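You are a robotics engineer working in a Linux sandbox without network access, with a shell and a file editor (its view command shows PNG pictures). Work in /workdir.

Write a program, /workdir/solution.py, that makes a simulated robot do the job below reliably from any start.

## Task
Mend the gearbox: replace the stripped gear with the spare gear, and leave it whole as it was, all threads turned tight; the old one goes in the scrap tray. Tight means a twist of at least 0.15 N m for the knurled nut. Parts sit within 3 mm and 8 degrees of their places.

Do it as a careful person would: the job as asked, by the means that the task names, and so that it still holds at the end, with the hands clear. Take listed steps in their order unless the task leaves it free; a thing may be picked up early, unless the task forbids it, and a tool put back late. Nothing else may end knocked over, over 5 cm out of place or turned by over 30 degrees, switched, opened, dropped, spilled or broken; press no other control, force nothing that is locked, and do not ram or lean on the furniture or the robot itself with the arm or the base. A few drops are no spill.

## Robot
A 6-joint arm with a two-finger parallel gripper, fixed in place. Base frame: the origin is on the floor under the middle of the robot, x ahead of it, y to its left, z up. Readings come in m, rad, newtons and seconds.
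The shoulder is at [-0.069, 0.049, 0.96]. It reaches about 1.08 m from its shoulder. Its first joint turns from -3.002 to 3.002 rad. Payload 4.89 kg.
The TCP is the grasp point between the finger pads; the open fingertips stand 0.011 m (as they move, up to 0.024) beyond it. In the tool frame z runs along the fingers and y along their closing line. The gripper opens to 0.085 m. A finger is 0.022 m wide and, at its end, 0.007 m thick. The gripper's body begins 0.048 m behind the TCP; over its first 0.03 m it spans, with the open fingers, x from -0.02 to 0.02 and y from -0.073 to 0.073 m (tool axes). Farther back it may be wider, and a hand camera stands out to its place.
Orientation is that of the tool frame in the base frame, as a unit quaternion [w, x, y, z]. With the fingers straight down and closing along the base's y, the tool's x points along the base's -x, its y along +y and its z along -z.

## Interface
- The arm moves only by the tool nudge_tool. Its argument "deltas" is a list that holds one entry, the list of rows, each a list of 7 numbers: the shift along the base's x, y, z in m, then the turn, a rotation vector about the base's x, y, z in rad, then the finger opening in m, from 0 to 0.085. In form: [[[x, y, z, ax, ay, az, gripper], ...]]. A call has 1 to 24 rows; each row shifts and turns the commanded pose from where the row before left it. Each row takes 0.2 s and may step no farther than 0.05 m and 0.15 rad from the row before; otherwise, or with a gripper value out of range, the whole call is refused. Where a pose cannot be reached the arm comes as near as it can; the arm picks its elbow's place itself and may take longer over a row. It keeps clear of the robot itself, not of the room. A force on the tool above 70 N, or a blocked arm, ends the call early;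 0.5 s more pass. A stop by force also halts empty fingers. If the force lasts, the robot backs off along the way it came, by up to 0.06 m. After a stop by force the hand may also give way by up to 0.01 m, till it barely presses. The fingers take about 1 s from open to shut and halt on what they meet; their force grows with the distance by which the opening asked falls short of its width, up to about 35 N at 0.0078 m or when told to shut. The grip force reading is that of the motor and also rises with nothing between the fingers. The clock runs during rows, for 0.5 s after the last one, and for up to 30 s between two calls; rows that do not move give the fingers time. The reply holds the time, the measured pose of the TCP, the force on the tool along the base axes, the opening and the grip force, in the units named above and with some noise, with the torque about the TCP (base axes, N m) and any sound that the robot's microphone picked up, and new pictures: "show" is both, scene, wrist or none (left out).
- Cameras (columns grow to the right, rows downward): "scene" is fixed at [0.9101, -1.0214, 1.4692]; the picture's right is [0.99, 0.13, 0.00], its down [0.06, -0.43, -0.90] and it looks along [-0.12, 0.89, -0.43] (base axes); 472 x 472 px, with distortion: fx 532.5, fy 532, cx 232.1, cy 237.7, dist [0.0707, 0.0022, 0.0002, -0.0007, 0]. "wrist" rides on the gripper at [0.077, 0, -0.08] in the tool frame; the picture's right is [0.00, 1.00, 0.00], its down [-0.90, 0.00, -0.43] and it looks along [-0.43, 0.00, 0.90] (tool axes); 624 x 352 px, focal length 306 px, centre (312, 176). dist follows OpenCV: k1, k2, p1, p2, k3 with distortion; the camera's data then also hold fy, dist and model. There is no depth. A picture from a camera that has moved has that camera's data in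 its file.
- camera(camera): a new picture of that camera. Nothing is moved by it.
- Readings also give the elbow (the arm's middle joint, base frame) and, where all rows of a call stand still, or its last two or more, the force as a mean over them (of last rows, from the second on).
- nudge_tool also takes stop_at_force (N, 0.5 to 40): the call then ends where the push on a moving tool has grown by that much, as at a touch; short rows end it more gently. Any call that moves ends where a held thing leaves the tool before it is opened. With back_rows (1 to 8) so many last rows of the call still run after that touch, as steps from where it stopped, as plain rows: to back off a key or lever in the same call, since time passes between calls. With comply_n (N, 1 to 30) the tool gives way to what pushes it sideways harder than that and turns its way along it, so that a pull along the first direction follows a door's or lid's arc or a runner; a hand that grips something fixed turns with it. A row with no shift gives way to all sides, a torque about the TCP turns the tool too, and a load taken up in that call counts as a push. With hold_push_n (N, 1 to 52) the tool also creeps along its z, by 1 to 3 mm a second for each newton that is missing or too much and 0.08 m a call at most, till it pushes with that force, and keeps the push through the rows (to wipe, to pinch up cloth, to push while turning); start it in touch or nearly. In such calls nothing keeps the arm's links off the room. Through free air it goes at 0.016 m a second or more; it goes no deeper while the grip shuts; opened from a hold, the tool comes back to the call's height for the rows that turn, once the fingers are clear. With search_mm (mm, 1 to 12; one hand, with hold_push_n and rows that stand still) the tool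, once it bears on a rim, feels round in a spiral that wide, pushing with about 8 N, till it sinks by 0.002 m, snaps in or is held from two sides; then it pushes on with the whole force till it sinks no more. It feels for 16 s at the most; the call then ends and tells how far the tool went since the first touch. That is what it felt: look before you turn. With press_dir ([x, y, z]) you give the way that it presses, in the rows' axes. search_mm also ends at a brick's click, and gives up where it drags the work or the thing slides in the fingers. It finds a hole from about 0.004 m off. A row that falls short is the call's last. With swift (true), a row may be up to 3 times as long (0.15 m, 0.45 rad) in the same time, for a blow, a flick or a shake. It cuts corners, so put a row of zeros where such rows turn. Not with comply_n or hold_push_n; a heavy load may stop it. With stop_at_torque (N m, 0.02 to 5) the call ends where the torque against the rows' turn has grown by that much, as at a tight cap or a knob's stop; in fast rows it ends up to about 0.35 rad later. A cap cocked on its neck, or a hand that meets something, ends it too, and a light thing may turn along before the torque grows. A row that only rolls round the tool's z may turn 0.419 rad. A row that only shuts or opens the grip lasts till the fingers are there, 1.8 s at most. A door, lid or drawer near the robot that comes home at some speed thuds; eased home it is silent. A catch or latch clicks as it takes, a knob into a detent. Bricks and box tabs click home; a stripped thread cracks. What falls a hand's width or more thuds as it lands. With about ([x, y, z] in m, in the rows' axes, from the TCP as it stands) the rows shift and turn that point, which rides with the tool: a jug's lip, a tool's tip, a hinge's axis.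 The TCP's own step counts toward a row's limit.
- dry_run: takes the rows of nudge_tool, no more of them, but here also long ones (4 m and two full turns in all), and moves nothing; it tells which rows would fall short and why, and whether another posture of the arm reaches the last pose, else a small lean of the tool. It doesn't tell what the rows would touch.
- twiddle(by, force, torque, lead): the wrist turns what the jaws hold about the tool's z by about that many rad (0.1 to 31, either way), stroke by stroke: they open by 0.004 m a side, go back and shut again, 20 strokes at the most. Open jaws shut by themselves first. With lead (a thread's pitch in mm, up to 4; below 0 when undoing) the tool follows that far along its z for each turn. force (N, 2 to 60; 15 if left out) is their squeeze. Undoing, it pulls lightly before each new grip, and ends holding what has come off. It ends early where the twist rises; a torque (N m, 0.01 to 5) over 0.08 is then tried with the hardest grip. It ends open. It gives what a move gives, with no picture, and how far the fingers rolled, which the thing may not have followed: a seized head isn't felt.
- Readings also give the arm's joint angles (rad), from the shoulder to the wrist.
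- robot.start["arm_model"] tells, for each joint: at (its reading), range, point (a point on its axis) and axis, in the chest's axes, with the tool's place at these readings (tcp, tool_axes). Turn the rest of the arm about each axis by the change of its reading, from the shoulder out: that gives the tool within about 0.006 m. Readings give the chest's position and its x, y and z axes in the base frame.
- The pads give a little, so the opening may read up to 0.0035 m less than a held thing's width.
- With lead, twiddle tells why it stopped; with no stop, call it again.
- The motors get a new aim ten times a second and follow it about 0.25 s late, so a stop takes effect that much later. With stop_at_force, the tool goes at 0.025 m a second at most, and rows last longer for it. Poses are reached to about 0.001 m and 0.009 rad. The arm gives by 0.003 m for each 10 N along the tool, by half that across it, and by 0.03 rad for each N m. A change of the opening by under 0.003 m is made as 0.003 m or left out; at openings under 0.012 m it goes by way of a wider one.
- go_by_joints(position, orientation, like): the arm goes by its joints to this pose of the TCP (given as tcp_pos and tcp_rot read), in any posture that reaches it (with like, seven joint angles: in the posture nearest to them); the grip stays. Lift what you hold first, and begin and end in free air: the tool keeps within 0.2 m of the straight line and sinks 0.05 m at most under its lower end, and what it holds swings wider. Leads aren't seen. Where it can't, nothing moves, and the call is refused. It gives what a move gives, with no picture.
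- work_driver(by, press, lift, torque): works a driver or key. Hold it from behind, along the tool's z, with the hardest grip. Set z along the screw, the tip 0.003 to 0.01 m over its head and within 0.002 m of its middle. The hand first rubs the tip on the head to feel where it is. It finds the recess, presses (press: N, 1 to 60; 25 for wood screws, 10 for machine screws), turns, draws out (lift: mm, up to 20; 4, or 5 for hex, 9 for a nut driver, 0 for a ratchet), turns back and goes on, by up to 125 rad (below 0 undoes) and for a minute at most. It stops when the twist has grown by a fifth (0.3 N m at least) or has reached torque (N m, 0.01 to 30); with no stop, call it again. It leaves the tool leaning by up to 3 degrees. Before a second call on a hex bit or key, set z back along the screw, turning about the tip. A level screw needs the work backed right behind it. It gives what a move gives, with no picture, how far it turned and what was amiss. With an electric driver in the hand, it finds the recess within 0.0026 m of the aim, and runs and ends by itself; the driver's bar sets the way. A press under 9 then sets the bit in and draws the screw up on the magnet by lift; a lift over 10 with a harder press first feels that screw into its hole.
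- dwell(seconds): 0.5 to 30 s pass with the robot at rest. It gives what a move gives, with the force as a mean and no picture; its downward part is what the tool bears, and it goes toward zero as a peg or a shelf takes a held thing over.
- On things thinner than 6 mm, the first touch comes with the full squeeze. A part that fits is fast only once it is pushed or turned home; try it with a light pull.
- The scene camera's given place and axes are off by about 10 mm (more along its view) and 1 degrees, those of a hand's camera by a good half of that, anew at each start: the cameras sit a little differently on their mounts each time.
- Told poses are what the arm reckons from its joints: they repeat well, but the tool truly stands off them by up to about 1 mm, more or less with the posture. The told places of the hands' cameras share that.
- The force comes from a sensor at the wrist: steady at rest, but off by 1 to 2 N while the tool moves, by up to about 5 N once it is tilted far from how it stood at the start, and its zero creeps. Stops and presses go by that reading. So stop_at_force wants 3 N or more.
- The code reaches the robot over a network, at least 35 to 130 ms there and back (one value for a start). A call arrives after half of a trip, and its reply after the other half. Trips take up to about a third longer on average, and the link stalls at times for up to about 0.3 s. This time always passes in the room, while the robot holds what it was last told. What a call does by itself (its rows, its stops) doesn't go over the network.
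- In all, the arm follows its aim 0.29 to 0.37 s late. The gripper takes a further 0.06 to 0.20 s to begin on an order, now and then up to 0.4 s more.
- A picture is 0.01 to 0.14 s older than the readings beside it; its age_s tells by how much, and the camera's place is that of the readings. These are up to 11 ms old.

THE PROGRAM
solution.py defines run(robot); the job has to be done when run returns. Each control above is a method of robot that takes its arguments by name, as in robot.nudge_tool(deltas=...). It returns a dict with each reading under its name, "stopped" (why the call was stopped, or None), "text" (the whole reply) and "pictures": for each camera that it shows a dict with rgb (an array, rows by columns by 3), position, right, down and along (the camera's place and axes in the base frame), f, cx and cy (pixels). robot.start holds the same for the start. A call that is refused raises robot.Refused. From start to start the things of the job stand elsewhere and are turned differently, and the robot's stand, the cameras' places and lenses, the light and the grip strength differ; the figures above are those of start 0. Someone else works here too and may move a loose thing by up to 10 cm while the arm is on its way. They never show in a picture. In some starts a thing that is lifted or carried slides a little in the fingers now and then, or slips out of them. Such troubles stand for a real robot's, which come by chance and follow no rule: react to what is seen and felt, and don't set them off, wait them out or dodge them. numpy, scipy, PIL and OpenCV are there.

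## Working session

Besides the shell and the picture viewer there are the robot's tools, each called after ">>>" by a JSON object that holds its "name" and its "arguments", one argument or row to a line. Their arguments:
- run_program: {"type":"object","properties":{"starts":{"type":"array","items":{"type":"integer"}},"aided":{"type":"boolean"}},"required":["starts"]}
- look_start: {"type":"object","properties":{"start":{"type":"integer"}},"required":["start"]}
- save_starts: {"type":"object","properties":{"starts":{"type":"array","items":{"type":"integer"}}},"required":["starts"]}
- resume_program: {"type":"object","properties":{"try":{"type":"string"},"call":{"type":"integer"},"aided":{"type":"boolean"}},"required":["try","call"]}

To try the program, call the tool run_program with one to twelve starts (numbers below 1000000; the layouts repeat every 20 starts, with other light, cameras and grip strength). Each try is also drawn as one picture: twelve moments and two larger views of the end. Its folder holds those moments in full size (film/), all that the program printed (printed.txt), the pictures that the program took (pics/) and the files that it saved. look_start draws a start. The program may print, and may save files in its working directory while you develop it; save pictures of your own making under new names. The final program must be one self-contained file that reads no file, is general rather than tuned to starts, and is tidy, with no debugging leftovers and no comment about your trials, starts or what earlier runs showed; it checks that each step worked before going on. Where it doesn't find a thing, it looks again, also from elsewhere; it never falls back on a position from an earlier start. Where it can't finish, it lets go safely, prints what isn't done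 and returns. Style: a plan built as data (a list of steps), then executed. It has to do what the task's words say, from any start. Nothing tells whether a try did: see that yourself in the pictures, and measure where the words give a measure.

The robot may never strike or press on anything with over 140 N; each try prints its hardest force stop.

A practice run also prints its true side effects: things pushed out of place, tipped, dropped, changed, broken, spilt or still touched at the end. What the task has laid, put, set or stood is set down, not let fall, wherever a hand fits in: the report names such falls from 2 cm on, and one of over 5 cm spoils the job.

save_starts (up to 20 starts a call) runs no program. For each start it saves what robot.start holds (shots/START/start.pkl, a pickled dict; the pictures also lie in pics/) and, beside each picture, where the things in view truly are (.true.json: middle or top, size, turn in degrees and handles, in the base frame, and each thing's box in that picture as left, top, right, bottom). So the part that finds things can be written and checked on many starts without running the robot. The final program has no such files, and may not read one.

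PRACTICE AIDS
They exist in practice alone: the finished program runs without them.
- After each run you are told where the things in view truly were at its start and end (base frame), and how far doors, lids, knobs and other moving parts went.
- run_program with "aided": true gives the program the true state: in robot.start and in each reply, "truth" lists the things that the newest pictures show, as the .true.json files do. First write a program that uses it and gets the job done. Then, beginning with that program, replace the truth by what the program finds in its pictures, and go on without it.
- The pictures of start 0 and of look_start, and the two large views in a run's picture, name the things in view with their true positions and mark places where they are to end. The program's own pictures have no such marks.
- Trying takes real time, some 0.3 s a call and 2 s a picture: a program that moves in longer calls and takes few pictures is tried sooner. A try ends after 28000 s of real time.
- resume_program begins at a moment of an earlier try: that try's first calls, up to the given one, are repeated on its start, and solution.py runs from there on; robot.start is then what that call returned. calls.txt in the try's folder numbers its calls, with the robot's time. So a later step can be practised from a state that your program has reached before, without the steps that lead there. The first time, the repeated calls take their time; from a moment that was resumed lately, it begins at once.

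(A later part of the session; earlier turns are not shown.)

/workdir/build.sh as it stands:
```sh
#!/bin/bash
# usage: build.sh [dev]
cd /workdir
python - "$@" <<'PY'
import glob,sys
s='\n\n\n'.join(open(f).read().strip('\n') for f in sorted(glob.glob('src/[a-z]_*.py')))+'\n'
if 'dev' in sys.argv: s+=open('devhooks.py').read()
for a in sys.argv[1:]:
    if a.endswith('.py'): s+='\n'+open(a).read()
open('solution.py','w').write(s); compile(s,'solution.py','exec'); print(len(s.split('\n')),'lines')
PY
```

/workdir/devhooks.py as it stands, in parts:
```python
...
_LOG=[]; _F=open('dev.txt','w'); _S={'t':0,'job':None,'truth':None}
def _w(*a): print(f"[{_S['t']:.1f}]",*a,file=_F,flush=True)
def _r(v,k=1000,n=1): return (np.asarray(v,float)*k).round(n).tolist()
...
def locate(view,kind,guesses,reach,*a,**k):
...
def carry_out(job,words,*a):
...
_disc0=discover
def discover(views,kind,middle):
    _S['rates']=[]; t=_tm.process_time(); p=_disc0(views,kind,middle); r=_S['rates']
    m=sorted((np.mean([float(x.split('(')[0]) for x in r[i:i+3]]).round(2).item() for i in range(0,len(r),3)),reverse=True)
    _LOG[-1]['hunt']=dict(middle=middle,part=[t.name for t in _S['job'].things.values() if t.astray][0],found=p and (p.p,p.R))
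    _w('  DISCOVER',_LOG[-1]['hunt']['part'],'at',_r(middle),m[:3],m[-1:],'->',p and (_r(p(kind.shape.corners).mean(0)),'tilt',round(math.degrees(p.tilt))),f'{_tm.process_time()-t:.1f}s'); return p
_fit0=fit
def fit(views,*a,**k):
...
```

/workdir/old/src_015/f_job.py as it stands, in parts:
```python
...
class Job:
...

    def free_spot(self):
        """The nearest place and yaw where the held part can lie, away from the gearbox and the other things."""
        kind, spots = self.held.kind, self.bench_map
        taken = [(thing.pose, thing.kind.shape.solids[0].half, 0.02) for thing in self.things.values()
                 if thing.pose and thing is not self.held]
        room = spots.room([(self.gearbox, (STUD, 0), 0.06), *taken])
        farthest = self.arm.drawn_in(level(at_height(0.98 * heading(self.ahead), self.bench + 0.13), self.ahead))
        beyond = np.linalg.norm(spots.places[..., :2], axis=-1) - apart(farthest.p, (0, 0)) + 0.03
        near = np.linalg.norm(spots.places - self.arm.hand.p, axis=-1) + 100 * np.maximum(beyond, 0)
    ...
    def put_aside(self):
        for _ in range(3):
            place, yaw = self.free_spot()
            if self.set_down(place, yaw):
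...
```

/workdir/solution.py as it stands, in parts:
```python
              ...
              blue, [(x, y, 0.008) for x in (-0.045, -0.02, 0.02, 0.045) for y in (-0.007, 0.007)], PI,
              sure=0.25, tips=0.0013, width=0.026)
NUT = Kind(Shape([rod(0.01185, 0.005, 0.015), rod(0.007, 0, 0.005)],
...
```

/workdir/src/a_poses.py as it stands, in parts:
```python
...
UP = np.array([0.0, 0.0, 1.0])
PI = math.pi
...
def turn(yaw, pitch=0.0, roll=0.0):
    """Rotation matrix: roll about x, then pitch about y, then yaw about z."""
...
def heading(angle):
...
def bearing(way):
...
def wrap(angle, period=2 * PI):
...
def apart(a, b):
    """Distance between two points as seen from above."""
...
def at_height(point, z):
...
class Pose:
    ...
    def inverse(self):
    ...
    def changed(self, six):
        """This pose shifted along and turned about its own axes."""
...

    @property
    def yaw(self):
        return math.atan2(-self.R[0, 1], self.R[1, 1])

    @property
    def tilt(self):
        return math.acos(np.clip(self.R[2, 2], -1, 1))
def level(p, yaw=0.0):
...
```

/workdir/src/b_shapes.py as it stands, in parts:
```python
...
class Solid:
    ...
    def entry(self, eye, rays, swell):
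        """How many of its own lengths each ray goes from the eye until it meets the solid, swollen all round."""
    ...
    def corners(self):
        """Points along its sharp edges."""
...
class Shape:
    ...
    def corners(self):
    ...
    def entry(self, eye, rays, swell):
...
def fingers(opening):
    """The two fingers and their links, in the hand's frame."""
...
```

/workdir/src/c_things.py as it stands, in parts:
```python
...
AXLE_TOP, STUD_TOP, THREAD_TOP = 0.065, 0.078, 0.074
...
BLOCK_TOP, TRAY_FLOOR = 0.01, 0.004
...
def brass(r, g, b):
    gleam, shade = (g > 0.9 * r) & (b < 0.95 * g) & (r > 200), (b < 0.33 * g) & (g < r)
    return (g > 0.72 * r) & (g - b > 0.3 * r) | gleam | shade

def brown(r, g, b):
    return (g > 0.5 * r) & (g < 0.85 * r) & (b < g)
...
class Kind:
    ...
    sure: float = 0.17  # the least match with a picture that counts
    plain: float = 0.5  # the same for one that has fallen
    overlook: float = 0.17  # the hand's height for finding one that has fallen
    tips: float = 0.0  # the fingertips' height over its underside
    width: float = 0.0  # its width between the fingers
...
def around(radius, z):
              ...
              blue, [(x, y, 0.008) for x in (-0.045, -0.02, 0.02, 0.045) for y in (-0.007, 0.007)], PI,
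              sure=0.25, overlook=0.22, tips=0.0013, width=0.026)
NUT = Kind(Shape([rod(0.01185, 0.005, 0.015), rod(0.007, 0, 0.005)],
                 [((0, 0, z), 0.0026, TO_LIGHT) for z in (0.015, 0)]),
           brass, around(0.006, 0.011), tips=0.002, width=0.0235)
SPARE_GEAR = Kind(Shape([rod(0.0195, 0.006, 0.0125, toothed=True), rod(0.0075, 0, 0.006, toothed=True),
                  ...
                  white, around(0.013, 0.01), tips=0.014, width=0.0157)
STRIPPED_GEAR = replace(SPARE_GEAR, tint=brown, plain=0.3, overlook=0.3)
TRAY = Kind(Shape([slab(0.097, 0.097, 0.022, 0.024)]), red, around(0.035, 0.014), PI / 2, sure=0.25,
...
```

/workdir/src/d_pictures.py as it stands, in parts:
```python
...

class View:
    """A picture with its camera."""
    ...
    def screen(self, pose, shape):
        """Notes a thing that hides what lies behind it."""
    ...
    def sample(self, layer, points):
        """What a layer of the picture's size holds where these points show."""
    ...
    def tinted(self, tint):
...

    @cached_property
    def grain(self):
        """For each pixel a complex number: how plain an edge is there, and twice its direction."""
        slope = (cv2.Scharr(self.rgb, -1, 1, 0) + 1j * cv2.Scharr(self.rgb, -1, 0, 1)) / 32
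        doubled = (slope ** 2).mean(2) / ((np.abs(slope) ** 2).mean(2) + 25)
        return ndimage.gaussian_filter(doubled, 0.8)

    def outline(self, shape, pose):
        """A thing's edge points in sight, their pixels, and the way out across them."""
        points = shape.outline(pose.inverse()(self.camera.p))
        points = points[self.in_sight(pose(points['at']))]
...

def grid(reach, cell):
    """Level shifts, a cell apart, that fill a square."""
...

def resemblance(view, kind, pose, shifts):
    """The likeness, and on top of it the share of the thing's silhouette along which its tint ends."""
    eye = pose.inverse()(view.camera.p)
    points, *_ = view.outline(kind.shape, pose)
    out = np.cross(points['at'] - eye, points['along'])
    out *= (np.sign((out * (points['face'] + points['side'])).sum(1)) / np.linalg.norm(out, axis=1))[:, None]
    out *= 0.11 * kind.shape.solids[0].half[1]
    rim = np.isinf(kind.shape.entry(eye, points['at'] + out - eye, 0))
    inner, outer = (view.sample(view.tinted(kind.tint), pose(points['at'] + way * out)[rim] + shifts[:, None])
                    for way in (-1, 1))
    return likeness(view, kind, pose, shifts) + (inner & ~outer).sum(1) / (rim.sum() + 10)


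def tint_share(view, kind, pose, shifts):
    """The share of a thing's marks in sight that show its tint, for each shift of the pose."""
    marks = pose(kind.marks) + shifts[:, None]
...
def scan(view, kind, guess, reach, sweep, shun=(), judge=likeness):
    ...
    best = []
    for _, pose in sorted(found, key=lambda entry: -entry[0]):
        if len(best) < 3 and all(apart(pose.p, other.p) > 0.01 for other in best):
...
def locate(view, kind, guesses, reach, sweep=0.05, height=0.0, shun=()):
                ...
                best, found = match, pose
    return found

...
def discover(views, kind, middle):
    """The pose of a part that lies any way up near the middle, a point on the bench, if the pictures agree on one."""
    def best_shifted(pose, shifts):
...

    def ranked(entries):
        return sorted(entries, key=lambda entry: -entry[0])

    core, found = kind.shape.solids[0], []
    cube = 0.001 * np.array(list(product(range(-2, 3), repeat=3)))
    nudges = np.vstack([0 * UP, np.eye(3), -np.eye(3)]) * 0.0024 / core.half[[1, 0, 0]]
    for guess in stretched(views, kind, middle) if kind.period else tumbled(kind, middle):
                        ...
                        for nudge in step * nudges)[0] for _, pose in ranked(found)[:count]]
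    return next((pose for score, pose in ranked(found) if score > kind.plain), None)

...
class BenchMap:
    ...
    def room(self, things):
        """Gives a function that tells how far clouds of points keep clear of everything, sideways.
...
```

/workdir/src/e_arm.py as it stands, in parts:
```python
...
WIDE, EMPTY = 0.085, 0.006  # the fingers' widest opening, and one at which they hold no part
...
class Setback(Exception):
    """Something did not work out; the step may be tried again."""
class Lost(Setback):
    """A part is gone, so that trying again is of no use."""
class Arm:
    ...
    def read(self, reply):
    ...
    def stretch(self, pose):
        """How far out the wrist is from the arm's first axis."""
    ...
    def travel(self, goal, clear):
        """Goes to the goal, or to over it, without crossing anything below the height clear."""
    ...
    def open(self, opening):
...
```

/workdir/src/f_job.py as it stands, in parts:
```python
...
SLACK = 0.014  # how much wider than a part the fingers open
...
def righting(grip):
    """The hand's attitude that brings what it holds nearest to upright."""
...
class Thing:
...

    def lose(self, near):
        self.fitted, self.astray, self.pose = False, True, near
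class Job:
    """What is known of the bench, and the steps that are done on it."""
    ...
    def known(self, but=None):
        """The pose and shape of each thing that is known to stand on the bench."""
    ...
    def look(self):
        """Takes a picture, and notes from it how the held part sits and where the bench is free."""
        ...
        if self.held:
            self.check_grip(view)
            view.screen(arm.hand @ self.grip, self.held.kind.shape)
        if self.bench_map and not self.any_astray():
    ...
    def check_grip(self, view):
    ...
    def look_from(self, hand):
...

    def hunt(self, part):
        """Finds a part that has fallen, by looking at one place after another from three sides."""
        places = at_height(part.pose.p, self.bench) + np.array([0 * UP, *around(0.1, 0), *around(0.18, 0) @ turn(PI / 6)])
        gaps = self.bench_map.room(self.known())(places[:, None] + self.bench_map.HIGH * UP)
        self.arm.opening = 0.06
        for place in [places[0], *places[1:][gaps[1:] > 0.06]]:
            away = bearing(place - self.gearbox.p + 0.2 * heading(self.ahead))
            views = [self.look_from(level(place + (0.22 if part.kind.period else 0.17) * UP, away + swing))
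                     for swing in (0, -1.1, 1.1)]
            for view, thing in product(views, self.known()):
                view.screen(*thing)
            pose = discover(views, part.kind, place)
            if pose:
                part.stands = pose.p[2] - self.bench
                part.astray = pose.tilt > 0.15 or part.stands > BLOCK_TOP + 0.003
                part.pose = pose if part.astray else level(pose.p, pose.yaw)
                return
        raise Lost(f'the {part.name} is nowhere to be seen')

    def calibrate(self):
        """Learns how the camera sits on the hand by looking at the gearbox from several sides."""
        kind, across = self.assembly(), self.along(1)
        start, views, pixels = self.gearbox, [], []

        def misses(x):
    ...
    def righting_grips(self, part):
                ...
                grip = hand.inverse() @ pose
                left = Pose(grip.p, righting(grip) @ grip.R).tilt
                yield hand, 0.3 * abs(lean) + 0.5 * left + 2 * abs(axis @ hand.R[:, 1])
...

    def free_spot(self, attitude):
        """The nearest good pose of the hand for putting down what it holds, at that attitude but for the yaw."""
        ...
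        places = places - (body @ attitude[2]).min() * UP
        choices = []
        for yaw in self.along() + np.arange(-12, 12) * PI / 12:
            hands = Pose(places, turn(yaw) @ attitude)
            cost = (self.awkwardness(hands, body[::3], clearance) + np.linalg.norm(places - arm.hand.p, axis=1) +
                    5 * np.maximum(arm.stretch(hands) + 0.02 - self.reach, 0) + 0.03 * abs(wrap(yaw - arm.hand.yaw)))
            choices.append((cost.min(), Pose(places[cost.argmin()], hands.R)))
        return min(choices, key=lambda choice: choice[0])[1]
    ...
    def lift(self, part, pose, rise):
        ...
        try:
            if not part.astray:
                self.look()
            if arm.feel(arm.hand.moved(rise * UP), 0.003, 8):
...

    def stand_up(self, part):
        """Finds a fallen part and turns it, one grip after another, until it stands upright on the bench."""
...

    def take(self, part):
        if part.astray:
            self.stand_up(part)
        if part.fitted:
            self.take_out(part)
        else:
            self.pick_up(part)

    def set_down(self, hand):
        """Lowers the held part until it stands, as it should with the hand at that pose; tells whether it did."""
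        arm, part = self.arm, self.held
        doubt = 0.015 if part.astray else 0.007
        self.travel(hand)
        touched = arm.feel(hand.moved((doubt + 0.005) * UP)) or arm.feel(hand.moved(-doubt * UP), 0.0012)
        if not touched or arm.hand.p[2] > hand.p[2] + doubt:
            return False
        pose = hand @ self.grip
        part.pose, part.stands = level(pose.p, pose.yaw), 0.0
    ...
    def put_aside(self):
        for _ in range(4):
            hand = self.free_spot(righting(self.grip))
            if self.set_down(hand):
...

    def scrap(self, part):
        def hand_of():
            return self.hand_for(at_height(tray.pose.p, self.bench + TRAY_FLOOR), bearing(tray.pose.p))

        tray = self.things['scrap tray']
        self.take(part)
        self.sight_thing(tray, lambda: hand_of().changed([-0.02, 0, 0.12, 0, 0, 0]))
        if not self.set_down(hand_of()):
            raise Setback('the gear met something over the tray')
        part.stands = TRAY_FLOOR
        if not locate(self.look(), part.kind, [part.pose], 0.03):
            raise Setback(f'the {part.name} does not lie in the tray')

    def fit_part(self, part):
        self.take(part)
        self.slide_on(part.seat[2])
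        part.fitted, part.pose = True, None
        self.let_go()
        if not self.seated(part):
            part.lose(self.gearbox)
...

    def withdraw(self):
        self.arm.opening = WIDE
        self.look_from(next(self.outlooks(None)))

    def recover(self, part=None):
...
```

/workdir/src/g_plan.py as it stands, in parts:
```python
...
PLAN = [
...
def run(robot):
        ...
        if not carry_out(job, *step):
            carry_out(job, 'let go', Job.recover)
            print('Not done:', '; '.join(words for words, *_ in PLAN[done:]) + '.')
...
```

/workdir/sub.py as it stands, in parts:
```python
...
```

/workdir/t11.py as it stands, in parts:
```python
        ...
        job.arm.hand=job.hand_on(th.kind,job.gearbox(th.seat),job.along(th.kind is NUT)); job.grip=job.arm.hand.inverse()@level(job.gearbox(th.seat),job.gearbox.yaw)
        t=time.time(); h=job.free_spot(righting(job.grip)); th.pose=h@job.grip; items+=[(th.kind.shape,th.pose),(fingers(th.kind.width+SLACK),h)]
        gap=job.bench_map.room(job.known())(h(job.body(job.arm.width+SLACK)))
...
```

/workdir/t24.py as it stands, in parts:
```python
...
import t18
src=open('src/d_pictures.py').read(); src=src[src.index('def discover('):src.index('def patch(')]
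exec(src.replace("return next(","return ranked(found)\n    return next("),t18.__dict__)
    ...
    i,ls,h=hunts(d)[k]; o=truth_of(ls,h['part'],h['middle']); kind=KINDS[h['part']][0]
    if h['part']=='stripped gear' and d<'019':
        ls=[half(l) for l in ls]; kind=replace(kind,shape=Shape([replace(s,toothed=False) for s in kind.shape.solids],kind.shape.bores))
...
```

View /workdir/tmp/s.png

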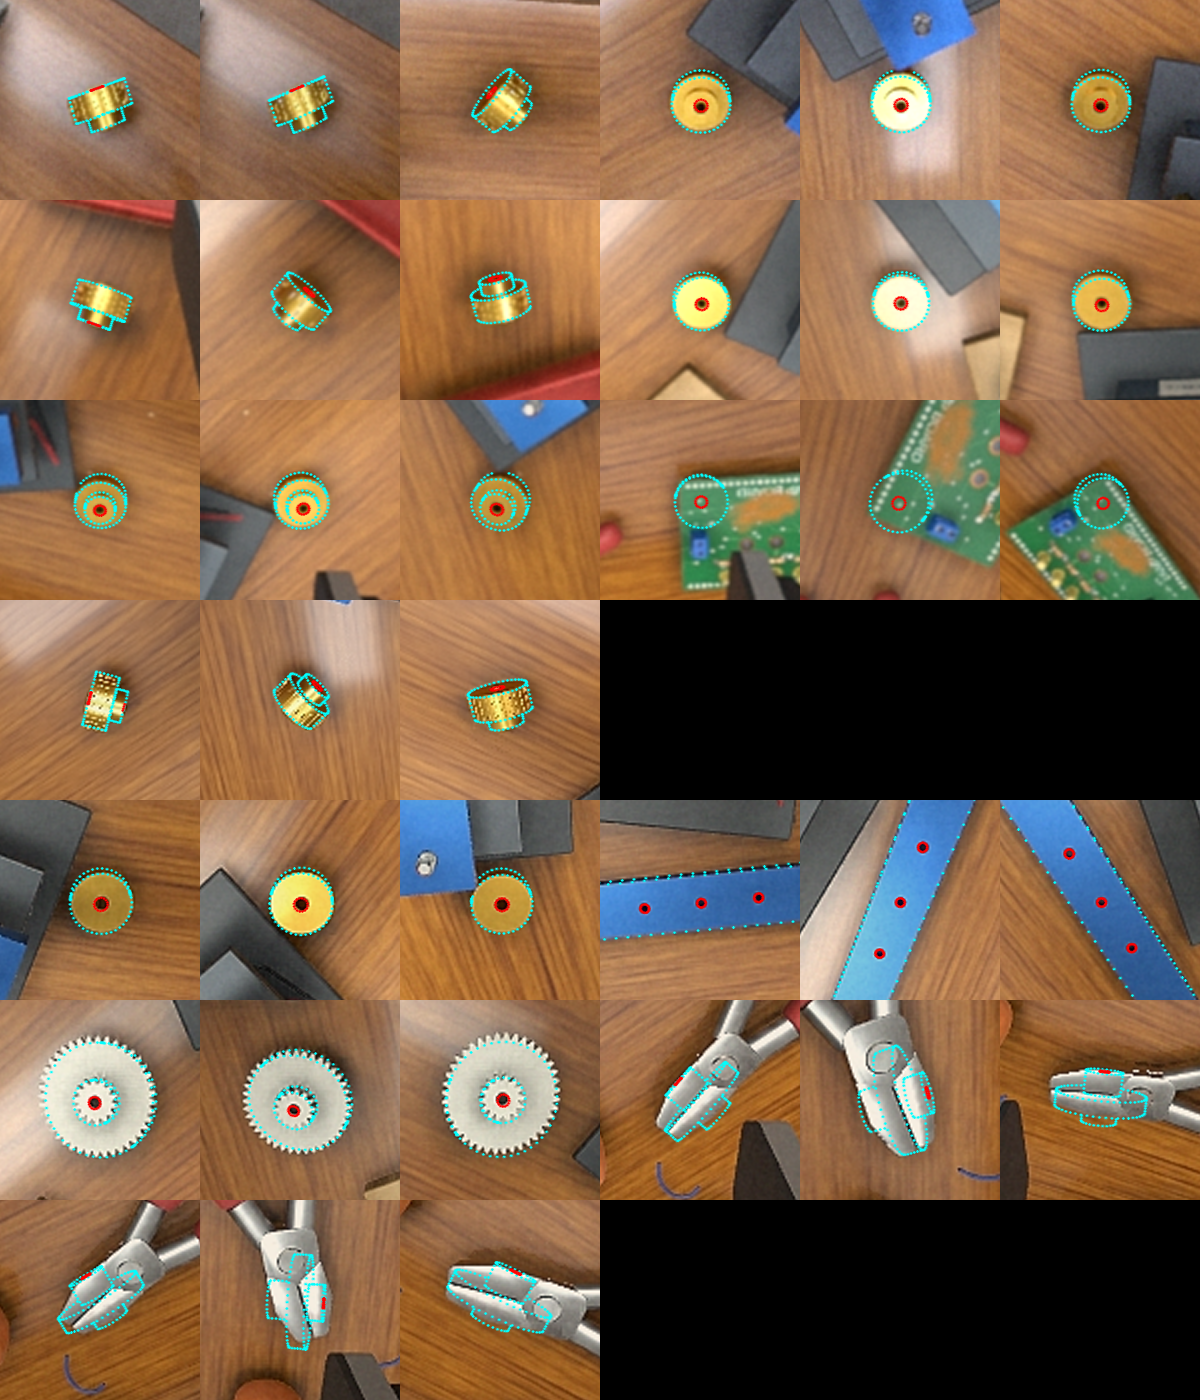

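```bash
cd /workdir && python - <<'EOF'
from sub import *
between('c',"    gleam, shade =","def brown",'''    yellow, gleam, shade = (g > 0.72 * r) & (g - b > 0.3 * r), (g > 0.9 * r) & (b < 0.95 * g) & (r > 200), b < 0.33 * g
    return (yellow | gleam | shade) & (g < 1.1 * r)


''')
between('d',"    @cached_property\n    def grain","    def outline",'''    @cached_property
    def grain(self):
        return grain_of(self.rgb)

    @cached_property
    def soft_grain(self):
        """The grain without fine things, such as a gear's teeth."""
        return grain_of(cv2.GaussianBlur(self.rgb, (0, 0), 1.6))

''')
sub('d','''class View:''','''def grain_of(rgb):
    """For each pixel a complex number: how plain an edge is there, and twice its direction."""
    slope = (cv2.Scharr(rgb, -1, 1, 0) + 1j * cv2.Scharr(rgb, -1, 0, 1)) / 32
    doubled = (slope ** 2).mean(2) / ((np.abs(slope) ** 2).mean(2) + 25)
    return ndimage.gaussian_filter(doubled, 0.8)


class View:''')
between('d','def resemblance(','def tint_share(','''def resemblance(view, kind, pose, shifts):
    """As likeness, but fair to any way up: it sums up the edges, and adds how well the tint fills the silhouette."""
    points, _, across = view.outline(kind.shape, pose)
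    places, eye = pose(points['at']) + shifts[:, None], pose.inverse()(view.camera.p)
    grain = np.where(points['weight'] < 1, view.sample(view.soft_grain, places), view.sample(view.grain, places))
    edges = ((grain * (across @ [1, -1j]) ** 2).real - 0.1).sum(1)
    out = np.cross(points['at'] - eye, points['along'])
    out *= (np.sign((out * (points['face'] + points['side'])).sum(1)) / np.linalg.norm(out, axis=1))[:, None]
    out *= 0.11 * kind.shape.solids[0].half[1]
    rim = np.isinf(kind.shape.entry(eye, points['at'] + out - eye, 0))
    inner, outer = (view.sample(view.tinted(kind.tint), (places + way * out @ pose.R.T)[:, rim]) for way in (-1, 1))
    return edges / 100 + (inner & ~outer).sum(1) / (rim.sum() + 10)


''')
EOF
sed -i "s/if h\['part'\]=='stripped gear' and d<'019':/if 0:/" t24.py
(timeout 560 python t24.py sa 018_start81:{1,0} 018_start84:{2,0,1,9} 018_start90:0 018_start87:{0,1} > tmp/a.txt 2>&1 &) ; timeout 500 python t24.py sb 018_start87:{2,3,4,9}; sleep 15;  cat tmp/a.txt
```

```text
018_start87:2 stripped gear ([0.607, 0.478, 0.761], 0) -> [608.07 477.22 760.69] 0.57@5 0.57@6 0.57@4 110
018_start87:3 spare gear ([0.773, 0.259, 0.761], 180) -> [774.21 258.12 760.55] 1.48@172 1.47@171 1.46@169 27
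018_start87:4 spare gear ([0.773, 0.259, 0.761], 180) -> [969.55 344.46 767.75] 0.89@121 0.87@64 0.82@115 20
018_start87:9 spare gear ([0.773, 0.259, 0.761], 180) -> [970.94 346.46 767.15] 0.79@86 0.76@86 0.73@127 17
018_start81:1 first nut ([0.75, 0.368, 0.762], 90) -> [749.85 368.65 759.56] 0.74@88 0.71@88 0.56@7 10
018_start81:0 first nut ([0.709, 0.519, 0.757], 180) -> [709.64 519.31 758.67] 1.48@180 1.47@180 1.47@177 12
018_start84:2 second nut ([0.635, 0.561, 0.762], 90) -> [634.09 561.25 761.56] 0.57@90 0.53@90 0.52@91 9
018_start84:0 first nut ([0.768, 0.329, 0.757], 0) -> [768.52 329.12 759.63] 1.23@10 1.21@10 1.20@12 12
018_start84:1 second nut ([0.655, 0.5, 0.757], 180) -> [654.65 501.18 758.3 ] 1.38@175 1.38@177 1.38@177 12
018_start84:9 second nut ([0.755, 0.31, 0.757], 0) -> [794.26 524.27 761.96] 0.58@63 0.56@64 0.35@68 9
018_start90:0 first nut ([0.697, 0.398, 0.762], 90) -> [698.13 398.55 760.78] 0.83@88 0.82@87 0.81@90 10
018_start87:0 second nut ([0.597, 0.411, 0.757], 0) -> [597.96 409.8  757.69] 1.31@3 1.30@2 1.30@1 12
018_start87:1 bridge ([0.708, 0.421, 0.754], 0) -> [709.3  419.4  753.25] 2.00@3 1.99@3 1.98@1 4
```

```bash
cd /workdir && python - <<'EOF'
from sub import *
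sub('c',"""    overlook: float = 0.17  # the hand's height for finding one that has fallen
""","")
sub('c',"plain: float = 0.5  # the same for one that has fallen","plain: float = 0.8  # the least resemblance that counts, for one that has fallen")
sub('c',"sure=0.25, overlook=0.22, tips","sure=0.25, tips")
sub('c',"plain=0.3, overlook=0.3)","plain=0.33)")
sub('c',"brass, around(0.006, 0.011), tips","brass, around(0.006, 0.011), plain=0.42, tips")
sub('d','''    """The pose of a part that lies any way up near the middle, a point on the bench, if the pictures agree on one."""''',
'''    """Likely poses, each after its resemblance, of a part that lies any way up near a point on the bench."""''')
sub('d',"    return next((pose for score, pose in ranked(found) if score > kind.plain), None)","    return found")
sub('d','''    def ranked(entries):
        return sorted(entries, key=lambda entry: -entry[0])

''','')
sub('d','''def grid(reach, cell):''','''def ranked(entries):
    """Pairs of a score and a pose, the highest score first."""
    return sorted(entries, key=lambda entry: -entry[0])


def grid(reach, cell):''')
sub('d',"for _, pose in sorted(found, key=lambda entry: -entry[0]):","for _, pose in ranked(found):")
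between('f','    def hunt(','    def calibrate(','''    def hunt(self, part):
        """Finds a part that has fallen, by looking at one place after another from three sides."""
        rings = np.vstack([0 * UP, around(0.1, 0), around(0.18, 0) @ turn(PI / 6)])
        places, found = at_height(part.pose.p, self.bench) + rings, [(part.kind.plain, None)]
        gaps = self.bench_map.room(self.known())(places[:, None] + self.bench_map.HIGH * UP)
        self.arm.opening = 0.07
        for place in [places[0], *places[1:][gaps[1:] > 0.07]]:
            away = bearing(place - self.gearbox.p + 0.2 * heading(self.ahead))
            views = [self.look_from(level(place, away + swing) @ level([-0.03, 0, 0.2])) for swing in (0, -1.2, 1.2)]
            for view, thing in product(views, self.known()):
                view.screen(*thing)
            found = ranked(found + discover(views, part.kind, place))
            if found[0][0] > 1.5 * part.kind.plain:
                break
        pose = found[0][1]
        if not pose:
            raise Lost(f'the {part.name} is nowhere to be seen')
        part.pose = pose
        if pose.tilt < 0.3 and min(abs(self.bench + z - pose.p[2]) for z in (0, part.stands)) < 0.004:
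            part.astray, part.pose = False, level(pose.p, pose.yaw)
        elif part.kind is NUT and np.linalg.norm(pose.p - self.gearbox(at_height(part.seat, THREAD_TOP))) < 0.006:
            part.astray, part.pose, part.fitted = False, None, True

''')
sub('f','''    def lose(self, near):''','''    @property
    def watched(self):
        """Whether it matters just how it sits in the fingers."""
        return not self.astray and self.kind is not STRIPPED_GEAR

    def lose(self, near):''')
sub('f','''            self.check_grip(view)
            view.screen''','''            if self.held.watched:
                self.check_grip(view)
            view.screen''')
sub('f','''            if not part.astray:
                self.look()''','''            if part.watched:
                self.look()''')
sub('f',"doubt = 0.015 if part.astray else 0.007","doubt = 0.007 if part.watched else 0.015")
between('f','    def stand_up(','    def set_down(','''    def take(self, part):
        """Takes a part from wherever it is. One that has fallen is turned upright first, unless it is scrap."""
        for _ in range(6):
            if part.astray:
                self.hunt(part)
            if not part.astray:
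                return self.take_out(part) if part.fitted else self.pick_up(part)
            hand = self.best_grip(part)
            self.travel(hand)
            self.reach_round(part, part.pose, hand)
            self.lift(part, part.pose, 0.026)
            if part.kind is STRIPPED_GEAR:
                return None
            self.put_aside()
        raise Setback(f'the {part.name} does not stand up')

''')
sub('f',"left = Pose(grip.p, righting(grip) @ grip.R).tilt","left = 0 if part.kind is STRIPPED_GEAR else Pose(grip.p, righting(grip) @ grip.R).tilt")
between('f','    def free_spot(','        choices = []','''    def free_spot(self):
        """The nearest good pose of the hand for putting down what it holds, as upright as that can be."""
        arm, attitude, clearance = self.arm, righting(self.grip), self.bench_map.room(self.known())
        body, places = self.body(arm.width + SLACK), self.bench_map.places[::3, ::3].reshape(-1, 3)
        places = places[(clearance(places[:, None]) > 0.01) & (arm.stretch(level(places)) < self.reach + 0.1)]
        may_roll = 6 * self.held.astray * np.maximum(0.045 - clearance(places[:, None]), 0)
        places = places - (body @ attitude[2]).min() * UP
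''')
sub('f','''            cost = (self.awkwardness(hands, body[::3], clearance) + np.linalg.norm(places - arm.hand.p, axis=1) +
                    5 * np.maximum(arm.stretch(hands) + 0.02 - self.reach, 0) + 0.03 * abs(wrap(yaw - arm.hand.yaw)))
''','''            way = np.linalg.norm(places - arm.hand.p, axis=1) + 0.03 * abs(wrap(yaw - arm.hand.yaw))
            far_out = 5 * np.maximum(arm.stretch(hands) + 0.02 + 0.02 * hands.tilt - self.reach, 0)
            cost = self.awkwardness(hands, body[::3], clearance) + way + far_out + may_roll
''')
sub('f',"self.free_spot(righting(self.grip))","self.free_spot()")
between('f','    def scrap(','    def fit_part(','''    def scrap(self, part):
        def hand_of():
            hang = -self.body(self.arm.width)[:, 2].min()
            return level(at_height(tray.pose.p, self.bench + TRAY_FLOOR + hang), bearing(tray.pose.p))

        tray = self.things['scrap tray']
        self.take(part)
        self.sight_thing(tray, lambda: hand_of().changed([-0.02, 0, 0.12, 0, 0, 0]))
        if not self.set_down(hand_of()):
            raise Setback('the gear met something over the tray')
        part.stands = TRAY_FLOOR
        if not locate(self.look(), part.kind, [part.pose], 0.02):
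            part.lose(part.pose)
            self.hunt(part)
        if apart(part.pose.p, tray.pose.p) > 0.045:
            raise Setback(f'the {part.name} does not lie in the tray')
        part.astray = False

''')
sub('f','''    def withdraw(self):
        self.arm.opening = WIDE
''','''    def withdraw(self):
        self.recover()
        self.arm.opening = WIDE
''')
sub('g',"carry_out(job, 'let go', Job.recover)","carry_out(job, *PLAN[-1])")
s=open('devhooks.py').read()
i=s.index('def discover('); j=s.index('_fit0=fit')
s=s[:i]+'''def discover(views,kind,middle):
    t=_tm.process_time(); r=ranked(_disc0(views,kind,middle)); p=r and r[0][1]
    _LOG[-1]['hunt']=dict(middle=middle,part=[t.name for t in _S['job'].things.values() if t.astray][0],found=p and (p.p,p.R))
    _w('  DISCOVER',_LOG[-1]['hunt']['part'],'at',_r(middle),' '.join(f'{s:.2f}@{math.degrees(q.tilt):.0f}' for s,q in r),'->',p and _r(p(kind.shape.corners.max(0)*UP/2)),f'{_tm.process_time()-t:.1f}s'); return r
'''+s[j:]
open('devhooks.py','w').write(s)
EOF
sed -i 's/job.free_spot(righting(job.grip))/job.free_spot()/' t11.py
sed -i 's/res=t18.discover(views,kind,h\[.middle.\])/res=ranked(t18.discover(views,kind,h["middle"]))/; /^src=open/d; /^exec(src.replace/d' t24.py
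cat > ds.sh <<'EOF'
#!/bin/bash
# ds.sh run : digest of drops and hunts
for d in "$@"; do echo == $d; grep -E "DROP|DISCOVER|SETBACK|STEP|Error|TRUE (knurled|gearbox bridge|spare gear|stripped)" runs/$d/dev.txt | awk '/DROP|SETBACK/{p=1} p' | grep -v "practice drop" | sed -E 's/ +/ /g' | cut -c1-150; done
EOF
chmod +x ds.sh; timeout 300 python t11.py 1 5; ./build.sh dev sabotage.py
```

```text
23 12.3 fir d 0.08 gap 17 tw -0.1 0.8s | sec d 0.08 gap 19 tw -0.3 0.8s | bri d 0.15 gap 19 tw 0.2 0.8s | pick fir gap 7 tw -0.8 lean 0.00 | pick sec gap 19 tw -0.3 lean 0.00 | pick bri gap 21 tw 0.2 lean 0.00 | pick spa gap 17 tw -1.0 lean 0.16
28 11.0 fir d 0.08 gap 19 tw 0.6 0.6s | sec d 0.08 gap 19 tw 0.5 0.6s | bri d 0.13 gap 23 tw -1.0 0.6s | pick fir gap 22 tw 0.5 lean 0.00 | pick sec gap 22 tw 0.5 lean 0.00 | pick bri gap 41 tw -1.0 lean 0.00 | pick spa gap 34 tw 0.0 lean 0.00
39 9.9 fir d 0.08 gap 18 tw 0.9 0.6s | sec d 0.08 gap 18 tw 0.8 0.6s | bri d 0.13 gap 22 tw -0.7 0.7s | pick fir gap 18 tw 0.8 lean 0.00 | pick sec gap 16 tw 1.0 lean 0.00 | pick bri gap 30 tw -0.7 lean 0.00 | pick spa gap 19 tw -1.3 lean 0.12
1482 lines
```

>>> {"name": "run_program", "arguments": {
  "starts": [81,84,87,90,93,96],
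  "aided": true
}}

```text
start 81: the program ran to its end; ended at 1283 s after 929 calls; force stops 0; side effects: gb worn was dropped, not set down; picture: runs/021_start81/film.png
truly, at the start (base frame, m): gearbox middle [0.621, 0.579, 0.789], turned -20.0 degrees; metal gear middle [0.646, 0.57, 0.798], turned -20.0 degrees; spare gear middle [0.809, 0.48, 0.771], turned -34.0 degrees; gearbox bridge middle [0.621, 0.579, 0.815], turned -20.0 degrees; knurled nut middle [0.559, 0.602, 0.826], turned -20.0 degrees; knurled nut middle [0.683, 0.557, 0.826], turned -20.0 degrees; stripped gear middle [0.621, 0.579, 0.799], turned -20.0 degrees; scrap top [0.501, 0.784, 0.754], turned -68.0 degrees
truly, at the end (base frame, m): gearbox middle [0.621, 0.58, 0.789], turned -20.0 degrees; black gear middle [0.596, 0.589, 0.798], turned -20.0 degrees; metal gear middle [0.646, 0.571, 0.798], turned -20.0 degrees; spare gear middle [0.809, 0.48, 0.771], turned -34.0 degrees; gearbox bridge middle [0.409, 0.745, 0.754], turned 115.0 degrees; knurled nut middle [0.624, 0.69, 0.757], turned -102.0 degrees; knurled nut middle [0.722, 0.511, 0.757], turned -37.0 degrees; stripped gear middle [0.698, 0.705, 0.763], turned -89.0 degrees; scrap top [0.501, 0.784, 0.754], turned -68.0 degrees; spares block middle [0.809, 0.48, 0.761], turned -34.0 degrees
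truly, parts that move: brass wool slides from 0 (shut) to 12 (open) mm: -0 at the start, -0 to -0 on the way, -0 at the end
Trying to unscrew the second nut: it slipped out of the fingers.
Trying to lift off the bridge: practice drop.
Trying to put the stripped gear in the scrap tray: practice drop.
Trying to put the stripped gear in the scrap tray: the stripped gear is out of reach.
Trying to put the stripped gear in the scrap tray: the stripped gear is out of reach.
Trying to put the stripped gear in the scrap tray: the stripped gear is out of reach.
Trying to put the stripped gear in the scrap tray: the stripped gear is out of reach.
Trying to put the stripped gear in the scrap tray: the stripped gear is out of reach.
Trying to put the stripped gear in the scrap tray: the stripped gear is out of reach.
Trying to put the stripped gear in the scrap tray: the stripped gear is out of reach.
Not done: put the stripped gear in the scrap tray; put the spare gear on the axle; put the bridge back; screw the first nut tight; screw the second nut tight; take the hand away.
times [49, 158, 384, 528, 1245, 1283]

start 84: the program ran to its end; ended at 755 s after 429 calls; force stops 0; side effects: none; picture: runs/021_start84/film.png
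truly, at the start (base frame, m): gearbox middle [0.725, 0.414, 0.789], turned -21.0 degrees; metal gear middle [0.75, 0.404, 0.798], turned -21.0 degrees; spare gear middle [0.847, 0.327, 0.771], turned -41.0 degrees; gearbox bridge middle [0.725, 0.414, 0.815], turned -21.0 degrees; knurled nut middle [0.664, 0.438, 0.826], turned -21.0 degrees; knurled nut middle [0.787, 0.39, 0.826], turned -21.0 degrees; stripped gear middle [0.725, 0.414, 0.799], turned -21.0 degrees
truly, at the end (base frame, m): gearbox middle [0.725, 0.414, 0.789], turned -21.0 degrees; black gear middle [0.7, 0.424, 0.798], turned -21.0 degrees; metal gear middle [0.75, 0.405, 0.798], turned -21.0 degrees; spare gear middle [0.847, 0.327, 0.771], turned -41.0 degrees; gearbox bridge middle [0.725, 0.414, 0.815], turned -21.0 degrees; knurled nut middle [0.663, 0.438, 0.826], turned -21.0 degrees; knurled nut middle [0.525, 0.448, 0.762], turned -51.0 degrees; stripped gear middle [0.725, 0.414, 0.799], turned -21.0 degrees; scrap top [0.556, 0.606, 0.754], turned -27.0 degrees; spares block middle [0.847, 0.327, 0.761], turned -41.0 degrees; lamp circuit board middle [0.798, 0.581, 0.761], turned -52.0 degrees; pliers middle [0.913, 0.442, 0.758], turned -28.0 degrees; scrap tray middle [0.556, 0.606, 0.762], turned -27.0 degrees; solder reel middle [0.734, 0.631, 0.761], turned -46.0 degrees
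truly, parts that move: brass wool slides from 0 (shut) to 12 (open) mm: -0 at the start, -0 to -0 on the way, -0 at the end
Trying to unscrew the first nut: practice drop.
Trying to unscrew the first nut: the fingers did not shut on it.
Trying to unscrew the first nut: the fingers did not shut on it.
Trying to unscrew the first nut: the fingers did not shut on it.
Trying to unscrew the first nut: the fingers did not shut on it.
Trying to unscrew the first nut: the fingers did not shut on it.
Trying to unscrew the first nut: the fingers did not shut on it.
Trying to unscrew the first nut: the fingers did not shut on it.
Not done: unscrew the first nut; unscrew the second nut; lift off the bridge; put the stripped gear in the scrap tray; put the spare gear on the axle; put the bridge back; screw the first nut tight; screw the second nut tight; take the hand away.
times [48, 748, 755]

start 87: the program ran to its end; ended at 536 s after 317 calls; force stops 0; side effects: gb cover is still touched; gb worn was dropped, not set down; picture: runs/021_start87/film.png
truly, at the start (base frame, m): gearbox middle [0.667, 0.338, 0.789], turned -57.0 degrees; black gear middle [0.653, 0.361, 0.798], turned -57.0 degrees; metal gear middle [0.682, 0.315, 0.798], turned -57.0 degrees; spare gear middle [0.857, 0.248, 0.771], turned -34.0 degrees; gearbox bridge middle [0.667, 0.338, 0.815], turned -57.0 degrees; knurled nut middle [0.631, 0.394, 0.826], turned -57.0 degrees; knurled nut middle [0.703, 0.282, 0.826], turned -57.0 degrees; stripped gear middle [0.667, 0.338, 0.799], turned -57.0 degrees; scrap top [0.557, 0.59, 0.754], turned -73.0 degrees; spares block middle [0.857, 0.248, 0.761], turned -34.0 degrees
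truly, at the end (base frame, m): gearbox middle [0.667, 0.337, 0.789], turned -57.0 degrees; black gear middle [0.652, 0.36, 0.798], turned -57.0 degrees; metal gear middle [0.682, 0.314, 0.798], turned -57.0 degrees; spare gear middle [0.667, 0.337, 0.799], turned -107.0 degrees; gearbox bridge middle [0.7, 0.359, 0.855], turned -57.0 degrees; knurled nut middle [0.581, 0.43, 0.757], turned -116.0 degrees; knurled nut middle [0.779, 0.421, 0.757], turned -142.0 degrees; stripped gear middle [0.558, 0.588, 0.765], turned -17.0 degrees; scrap top [0.557, 0.59, 0.754], turned -73.0 degrees; lamp circuit board middle [0.813, 0.502, 0.761], turned -49.0 degrees; spares block middle [0.857, 0.247, 0.761], turned -34.0 degrees; pliers middle [0.913, 0.371, 0.758], turned -28.0 degrees; solder reel middle [0.735, 0.559, 0.761], turned -45.0 degrees; scrap tray middle [0.557, 0.59, 0.762], turned -73.0 degrees; brass wool middle [0.862, 0.594, 0.772], slid to -0.0 (shut 0.0, open 0.012); brass tip cleaner middle [0.862, 0.594, 0.765], turned -45.0 degrees
truly, parts that move: brass wool slides from 0 (shut) to 12 (open) mm: -0 at the start, -0 to -0 on the way, -0 at the end
Trying to unscrew the first nut: practice drop.
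Trying to put the stripped gear in the scrap tray: practice drop.
bove = self.look_from(hand_at(CLEAR))
  File "solution.py", line 877, in look_from
    self.travel(hand)
    ~~~~~~~~~~~^^^^^^
  File "solution.py", line 1073, in travel
    self.arm.travel(hand, self.bench + CLEAR + hang + 0.04 * self.any_astray())
    ~~~~~~~~~~~~~~~^^^^^^^^^^^^^^^^^^^^^^^^^^^^^^^^^^^^^^^^^^^^^^^^^^^^^^^^^^^^
  File "solution.py", line 718, in travel
    self.send(self.route(goals, 0.022 if self.holding else 0.04))
    ~~~~~~~~~^^^^^^^^^^^^^^^^^^^^^^^^^^^^^^^^^^^^^^^^^^^^^^^^^^^^
  File "solution.py", line 1473, in _send
    k=int(_rng.integers(max(len(rows)//3,2),len(rows))); _send0(self,rows[:k])
          ~~~~~~~~~~~~~^^^^^^^^^^^^^^^^^^^^^^^^^^^^^^^
  File "numpy/random/_generator.pyx", line 677, in numpy.random._generator.Generator.integers
  File "numpy/random/_bounded_integers.pyx", line 1334, in numpy.random._bounded_integers._rand_int64
ValueError: low >= high

times [44, 244, 347, 376, 474, 516]

start 90: the program ran to its end; ended at 782 s after 592 calls; force stops 0; side effects: none; picture: runs/021_start90/film.png
truly, at the start (base frame, m): gearbox middle [0.632, 0.521, 0.789], turned -70.0 degrees; metal gear middle [0.642, 0.496, 0.798], turned -70.0 degrees; spare gear middle [0.81, 0.434, 0.771], turned -47.0 degrees; gearbox bridge middle [0.632, 0.521, 0.815], turned -70.0 degrees; knurled nut middle [0.61, 0.583, 0.826], turned -70.0 degrees; knurled nut middle [0.655, 0.459, 0.826], turned -70.0 degrees; stripped gear middle [0.632, 0.521, 0.799], turned -70.0 degrees
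truly, at the end (base frame, m): gearbox middle [0.633, 0.521, 0.789], turned -70.0 degrees; black gear middle [0.624, 0.546, 0.798], turned -70.0 degrees; metal gear middle [0.642, 0.495, 0.798], turned -70.0 degrees; spare gear middle [0.81, 0.434, 0.771], turned -47.0 degrees; gearbox bridge middle [0.633, 0.521, 0.815], turned -70.0 degrees; knurled nut middle [0.648, 0.945, 0.757], turned -116.0 degrees; knurled nut middle [0.691, 0.397, 0.757], turned -96.0 degrees; stripped gear middle [0.633, 0.521, 0.799], turned -70.0 degrees; scrap top [0.507, 0.692, 0.754], turned -77.0 degrees; spares block middle [0.81, 0.434, 0.761], turned -47.0 degrees; scrap tray middle [0.507, 0.692, 0.762], turned -77.0 degrees; pliers middle [0.842, 0.583, 0.758], turned -28.0 degrees; lamp circuit board middle [0.737, 0.716, 0.761], turned -52.0 degrees
truly, parts that move: brass wool slides from 0 (shut) to 12 (open) mm: -0 at the start, -0 to -0 on the way, -0 at the end
Trying to unscrew the second nut: practice drop.
Trying to unscrew the second nut: the fingers did not shut on it.
Trying to unscrew the second nut: the fingers did not shut on it.
Trying to unscrew the second nut: the fingers did not shut on it.
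Trying to unscrew the second nut: the fingers did not shut on it.
Trying to unscrew the second nut: the fingers did not shut on it.
Trying to unscrew the second nut: the fingers did not shut on it.
Trying to unscrew the second nut: the fingers did not shut on it.
Not done: unscrew the second nut; lift off the bridge; put the stripped gear in the scrap tray; put the spare gear on the axle; put the bridge back; screw the first nut tight; screw the second nut tight; take the hand away.
times [45, 153, 775, 782]

start 93: the program ran to its end; ended at 750 s after 393 calls; force stops 0; side effects: none; picture: runs/021_start93/film.png
truly, at the start (base frame, m): gearbox middle [0.623, 0.37, 0.789], turned -36.0 degrees; black gear middle [0.601, 0.386, 0.798], turned -36.0 degrees; metal gear middle [0.644, 0.354, 0.798], turned -36.0 degrees; spare gear middle [0.77, 0.299, 0.771], turned -76.0 degrees; gearbox bridge middle [0.623, 0.37, 0.815], turned -36.0 degrees; knurled nut middle [0.569, 0.409, 0.826], turned -36.0 degrees; knurled nut middle [0.676, 0.331, 0.826], turned -36.0 degrees; stripped gear middle [0.623, 0.37, 0.799], turned -36.0 degrees; scrap top [0.496, 0.574, 0.754], turned -37.0 degrees; scrap tray middle [0.496, 0.574, 0.762], turned -37.0 degrees; spares block middle [0.77, 0.299, 0.761], turned -76.0 degrees
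truly, at the end (base frame, m): gearbox middle [0.622, 0.37, 0.789], turned -36.0 degrees; black gear middle [0.601, 0.386, 0.798], turned -36.0 degrees; metal gear middle [0.644, 0.354, 0.798], turned -36.0 degrees; spare gear middle [0.77, 0.299, 0.771], turned -76.0 degrees; gearbox bridge middle [0.622, 0.37, 0.815], turned -36.0 degrees; knurled nut middle [0.569, 0.409, 0.826], turned -36.0 degrees; knurled nut middle [0.799, 0.536, 0.757], turned -94.0 degrees; stripped gear middle [0.622, 0.37, 0.799], turned -36.0 degrees; scrap top [0.496, 0.574, 0.754], turned -37.0 degrees; spares block middle [0.77, 0.299, 0.761], turned -76.0 degrees; pliers middle [0.792, 0.502, 0.771], turned -110.0 degrees; lamp circuit board middle [0.737, 0.574, 0.761], turned -56.0 degrees; solder reel middle [0.665, 0.629, 0.761], turned -45.0 degrees; scrap tray middle [0.496, 0.574, 0.762], turned -37.0 degrees
truly, parts that move: brass wool slides from 0 (shut) to 12 (open) mm: -0 at the start, -0 to -0 on the way, -0 at the end; rover switch turns from -10 (shut) to 10 (open) degrees: -10 at the start, -10 to -10 on the way, -10 at the end; right drive wheel turns from 0 (shut) to 360 (open) degrees: 0 at the start, 0 to 0 on the way, 0 at the end
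Trying to unscrew the first nut: practice drop.
Trying to unscrew the first nut: the arm was held up (stopped in row 1: the held thing left the tool; the commanded pose is now the measured one).
Trying to unscrew the first nut: it slipped out of the fingers.
Trying to unscrew the first nut: the arm was held up (stopped in row 1: the held thing left the tool; the commanded pose is now the measured one).
Trying to unscrew the first nut: it slipped out of the fingers.
Trying to unscrew the first nut: the fingers did not shut on it.
Trying to unscrew the first nut: the fingers did not shut on it.
Trying to unscrew the first nut: the fingers did not shut on it.
Not done: unscrew the first nut; unscrew the second nut; lift off the bridge; put the stripped gear in the scrap tray; put the spare gear on the axle; put the bridge back; screw the first nut tight; screw the second nut tight; take the hand away.
times [51, 744, 750]

start 96: the program ran to its end; ended at 1429 s after 785 calls; force stops 0; side effects: none; picture: runs/021_start96/film.png
truly, at the start (base frame, m): gearbox middle [0.663, 0.582, 0.789], turned -98.0 degrees; black gear middle [0.667, 0.608, 0.798], turned -98.0 degrees; metal gear middle [0.659, 0.555, 0.798], turned -98.0 degrees; spare gear middle [0.881, 0.426, 0.771], turned -77.0 degrees; gearbox bridge middle [0.663, 0.582, 0.815], turned -98.0 degrees; knurled nut middle [0.673, 0.647, 0.826], turned -98.0 degrees; knurled nut middle [0.654, 0.516, 0.826], turned -98.0 degrees; stripped gear middle [0.663, 0.582, 0.799], turned -98.0 degrees; scrap top [0.529, 0.737, 0.754], turned -27.0 degrees
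truly, at the end (base frame, m): gearbox middle [0.665, 0.581, 0.789], turned -98.0 degrees; black gear middle [0.669, 0.608, 0.798], turned -98.0 degrees; metal gear middle [0.662, 0.555, 0.798], turned -98.0 degrees; spare gear middle [0.665, 0.581, 0.799], turned -20.0 degrees; gearbox bridge middle [0.665, 0.582, 0.815], turned 82.0 degrees; knurled nut middle [0.674, 0.647, 0.826], turned 12.0 degrees; knurled nut middle [0.656, 0.516, 0.826], turned 121.0 degrees; stripped gear middle [0.524, 0.732, 0.765], turned -100.0 degrees; scrap top [0.529, 0.737, 0.754], turned -27.0 degrees; scrap tray middle [0.529, 0.737, 0.762], turned -27.0 degrees
truly, parts that move: brass wool slides from 0 (shut) to 12 (open) mm: -0 at the start, -0 to -0 on the way, -0 at the end; rover switch turns from -10 (shut) to 10 (open) degrees: -10 at the start, -10 to -10 on the way, -10 at the end
Trying to unscrew the second nut: practice drop.
Trying to put the stripped gear in the scrap tray: practice drop.
Trying to put the spare gear on the axle: practice drop.
Trying to put the bridge back: practice drop.
Trying to screw the first nut tight: practice drop.
The gearbox is mended.
times [46, 153, 561, 589, 784, 920, 1018, 1307, 1423, 1429]
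```

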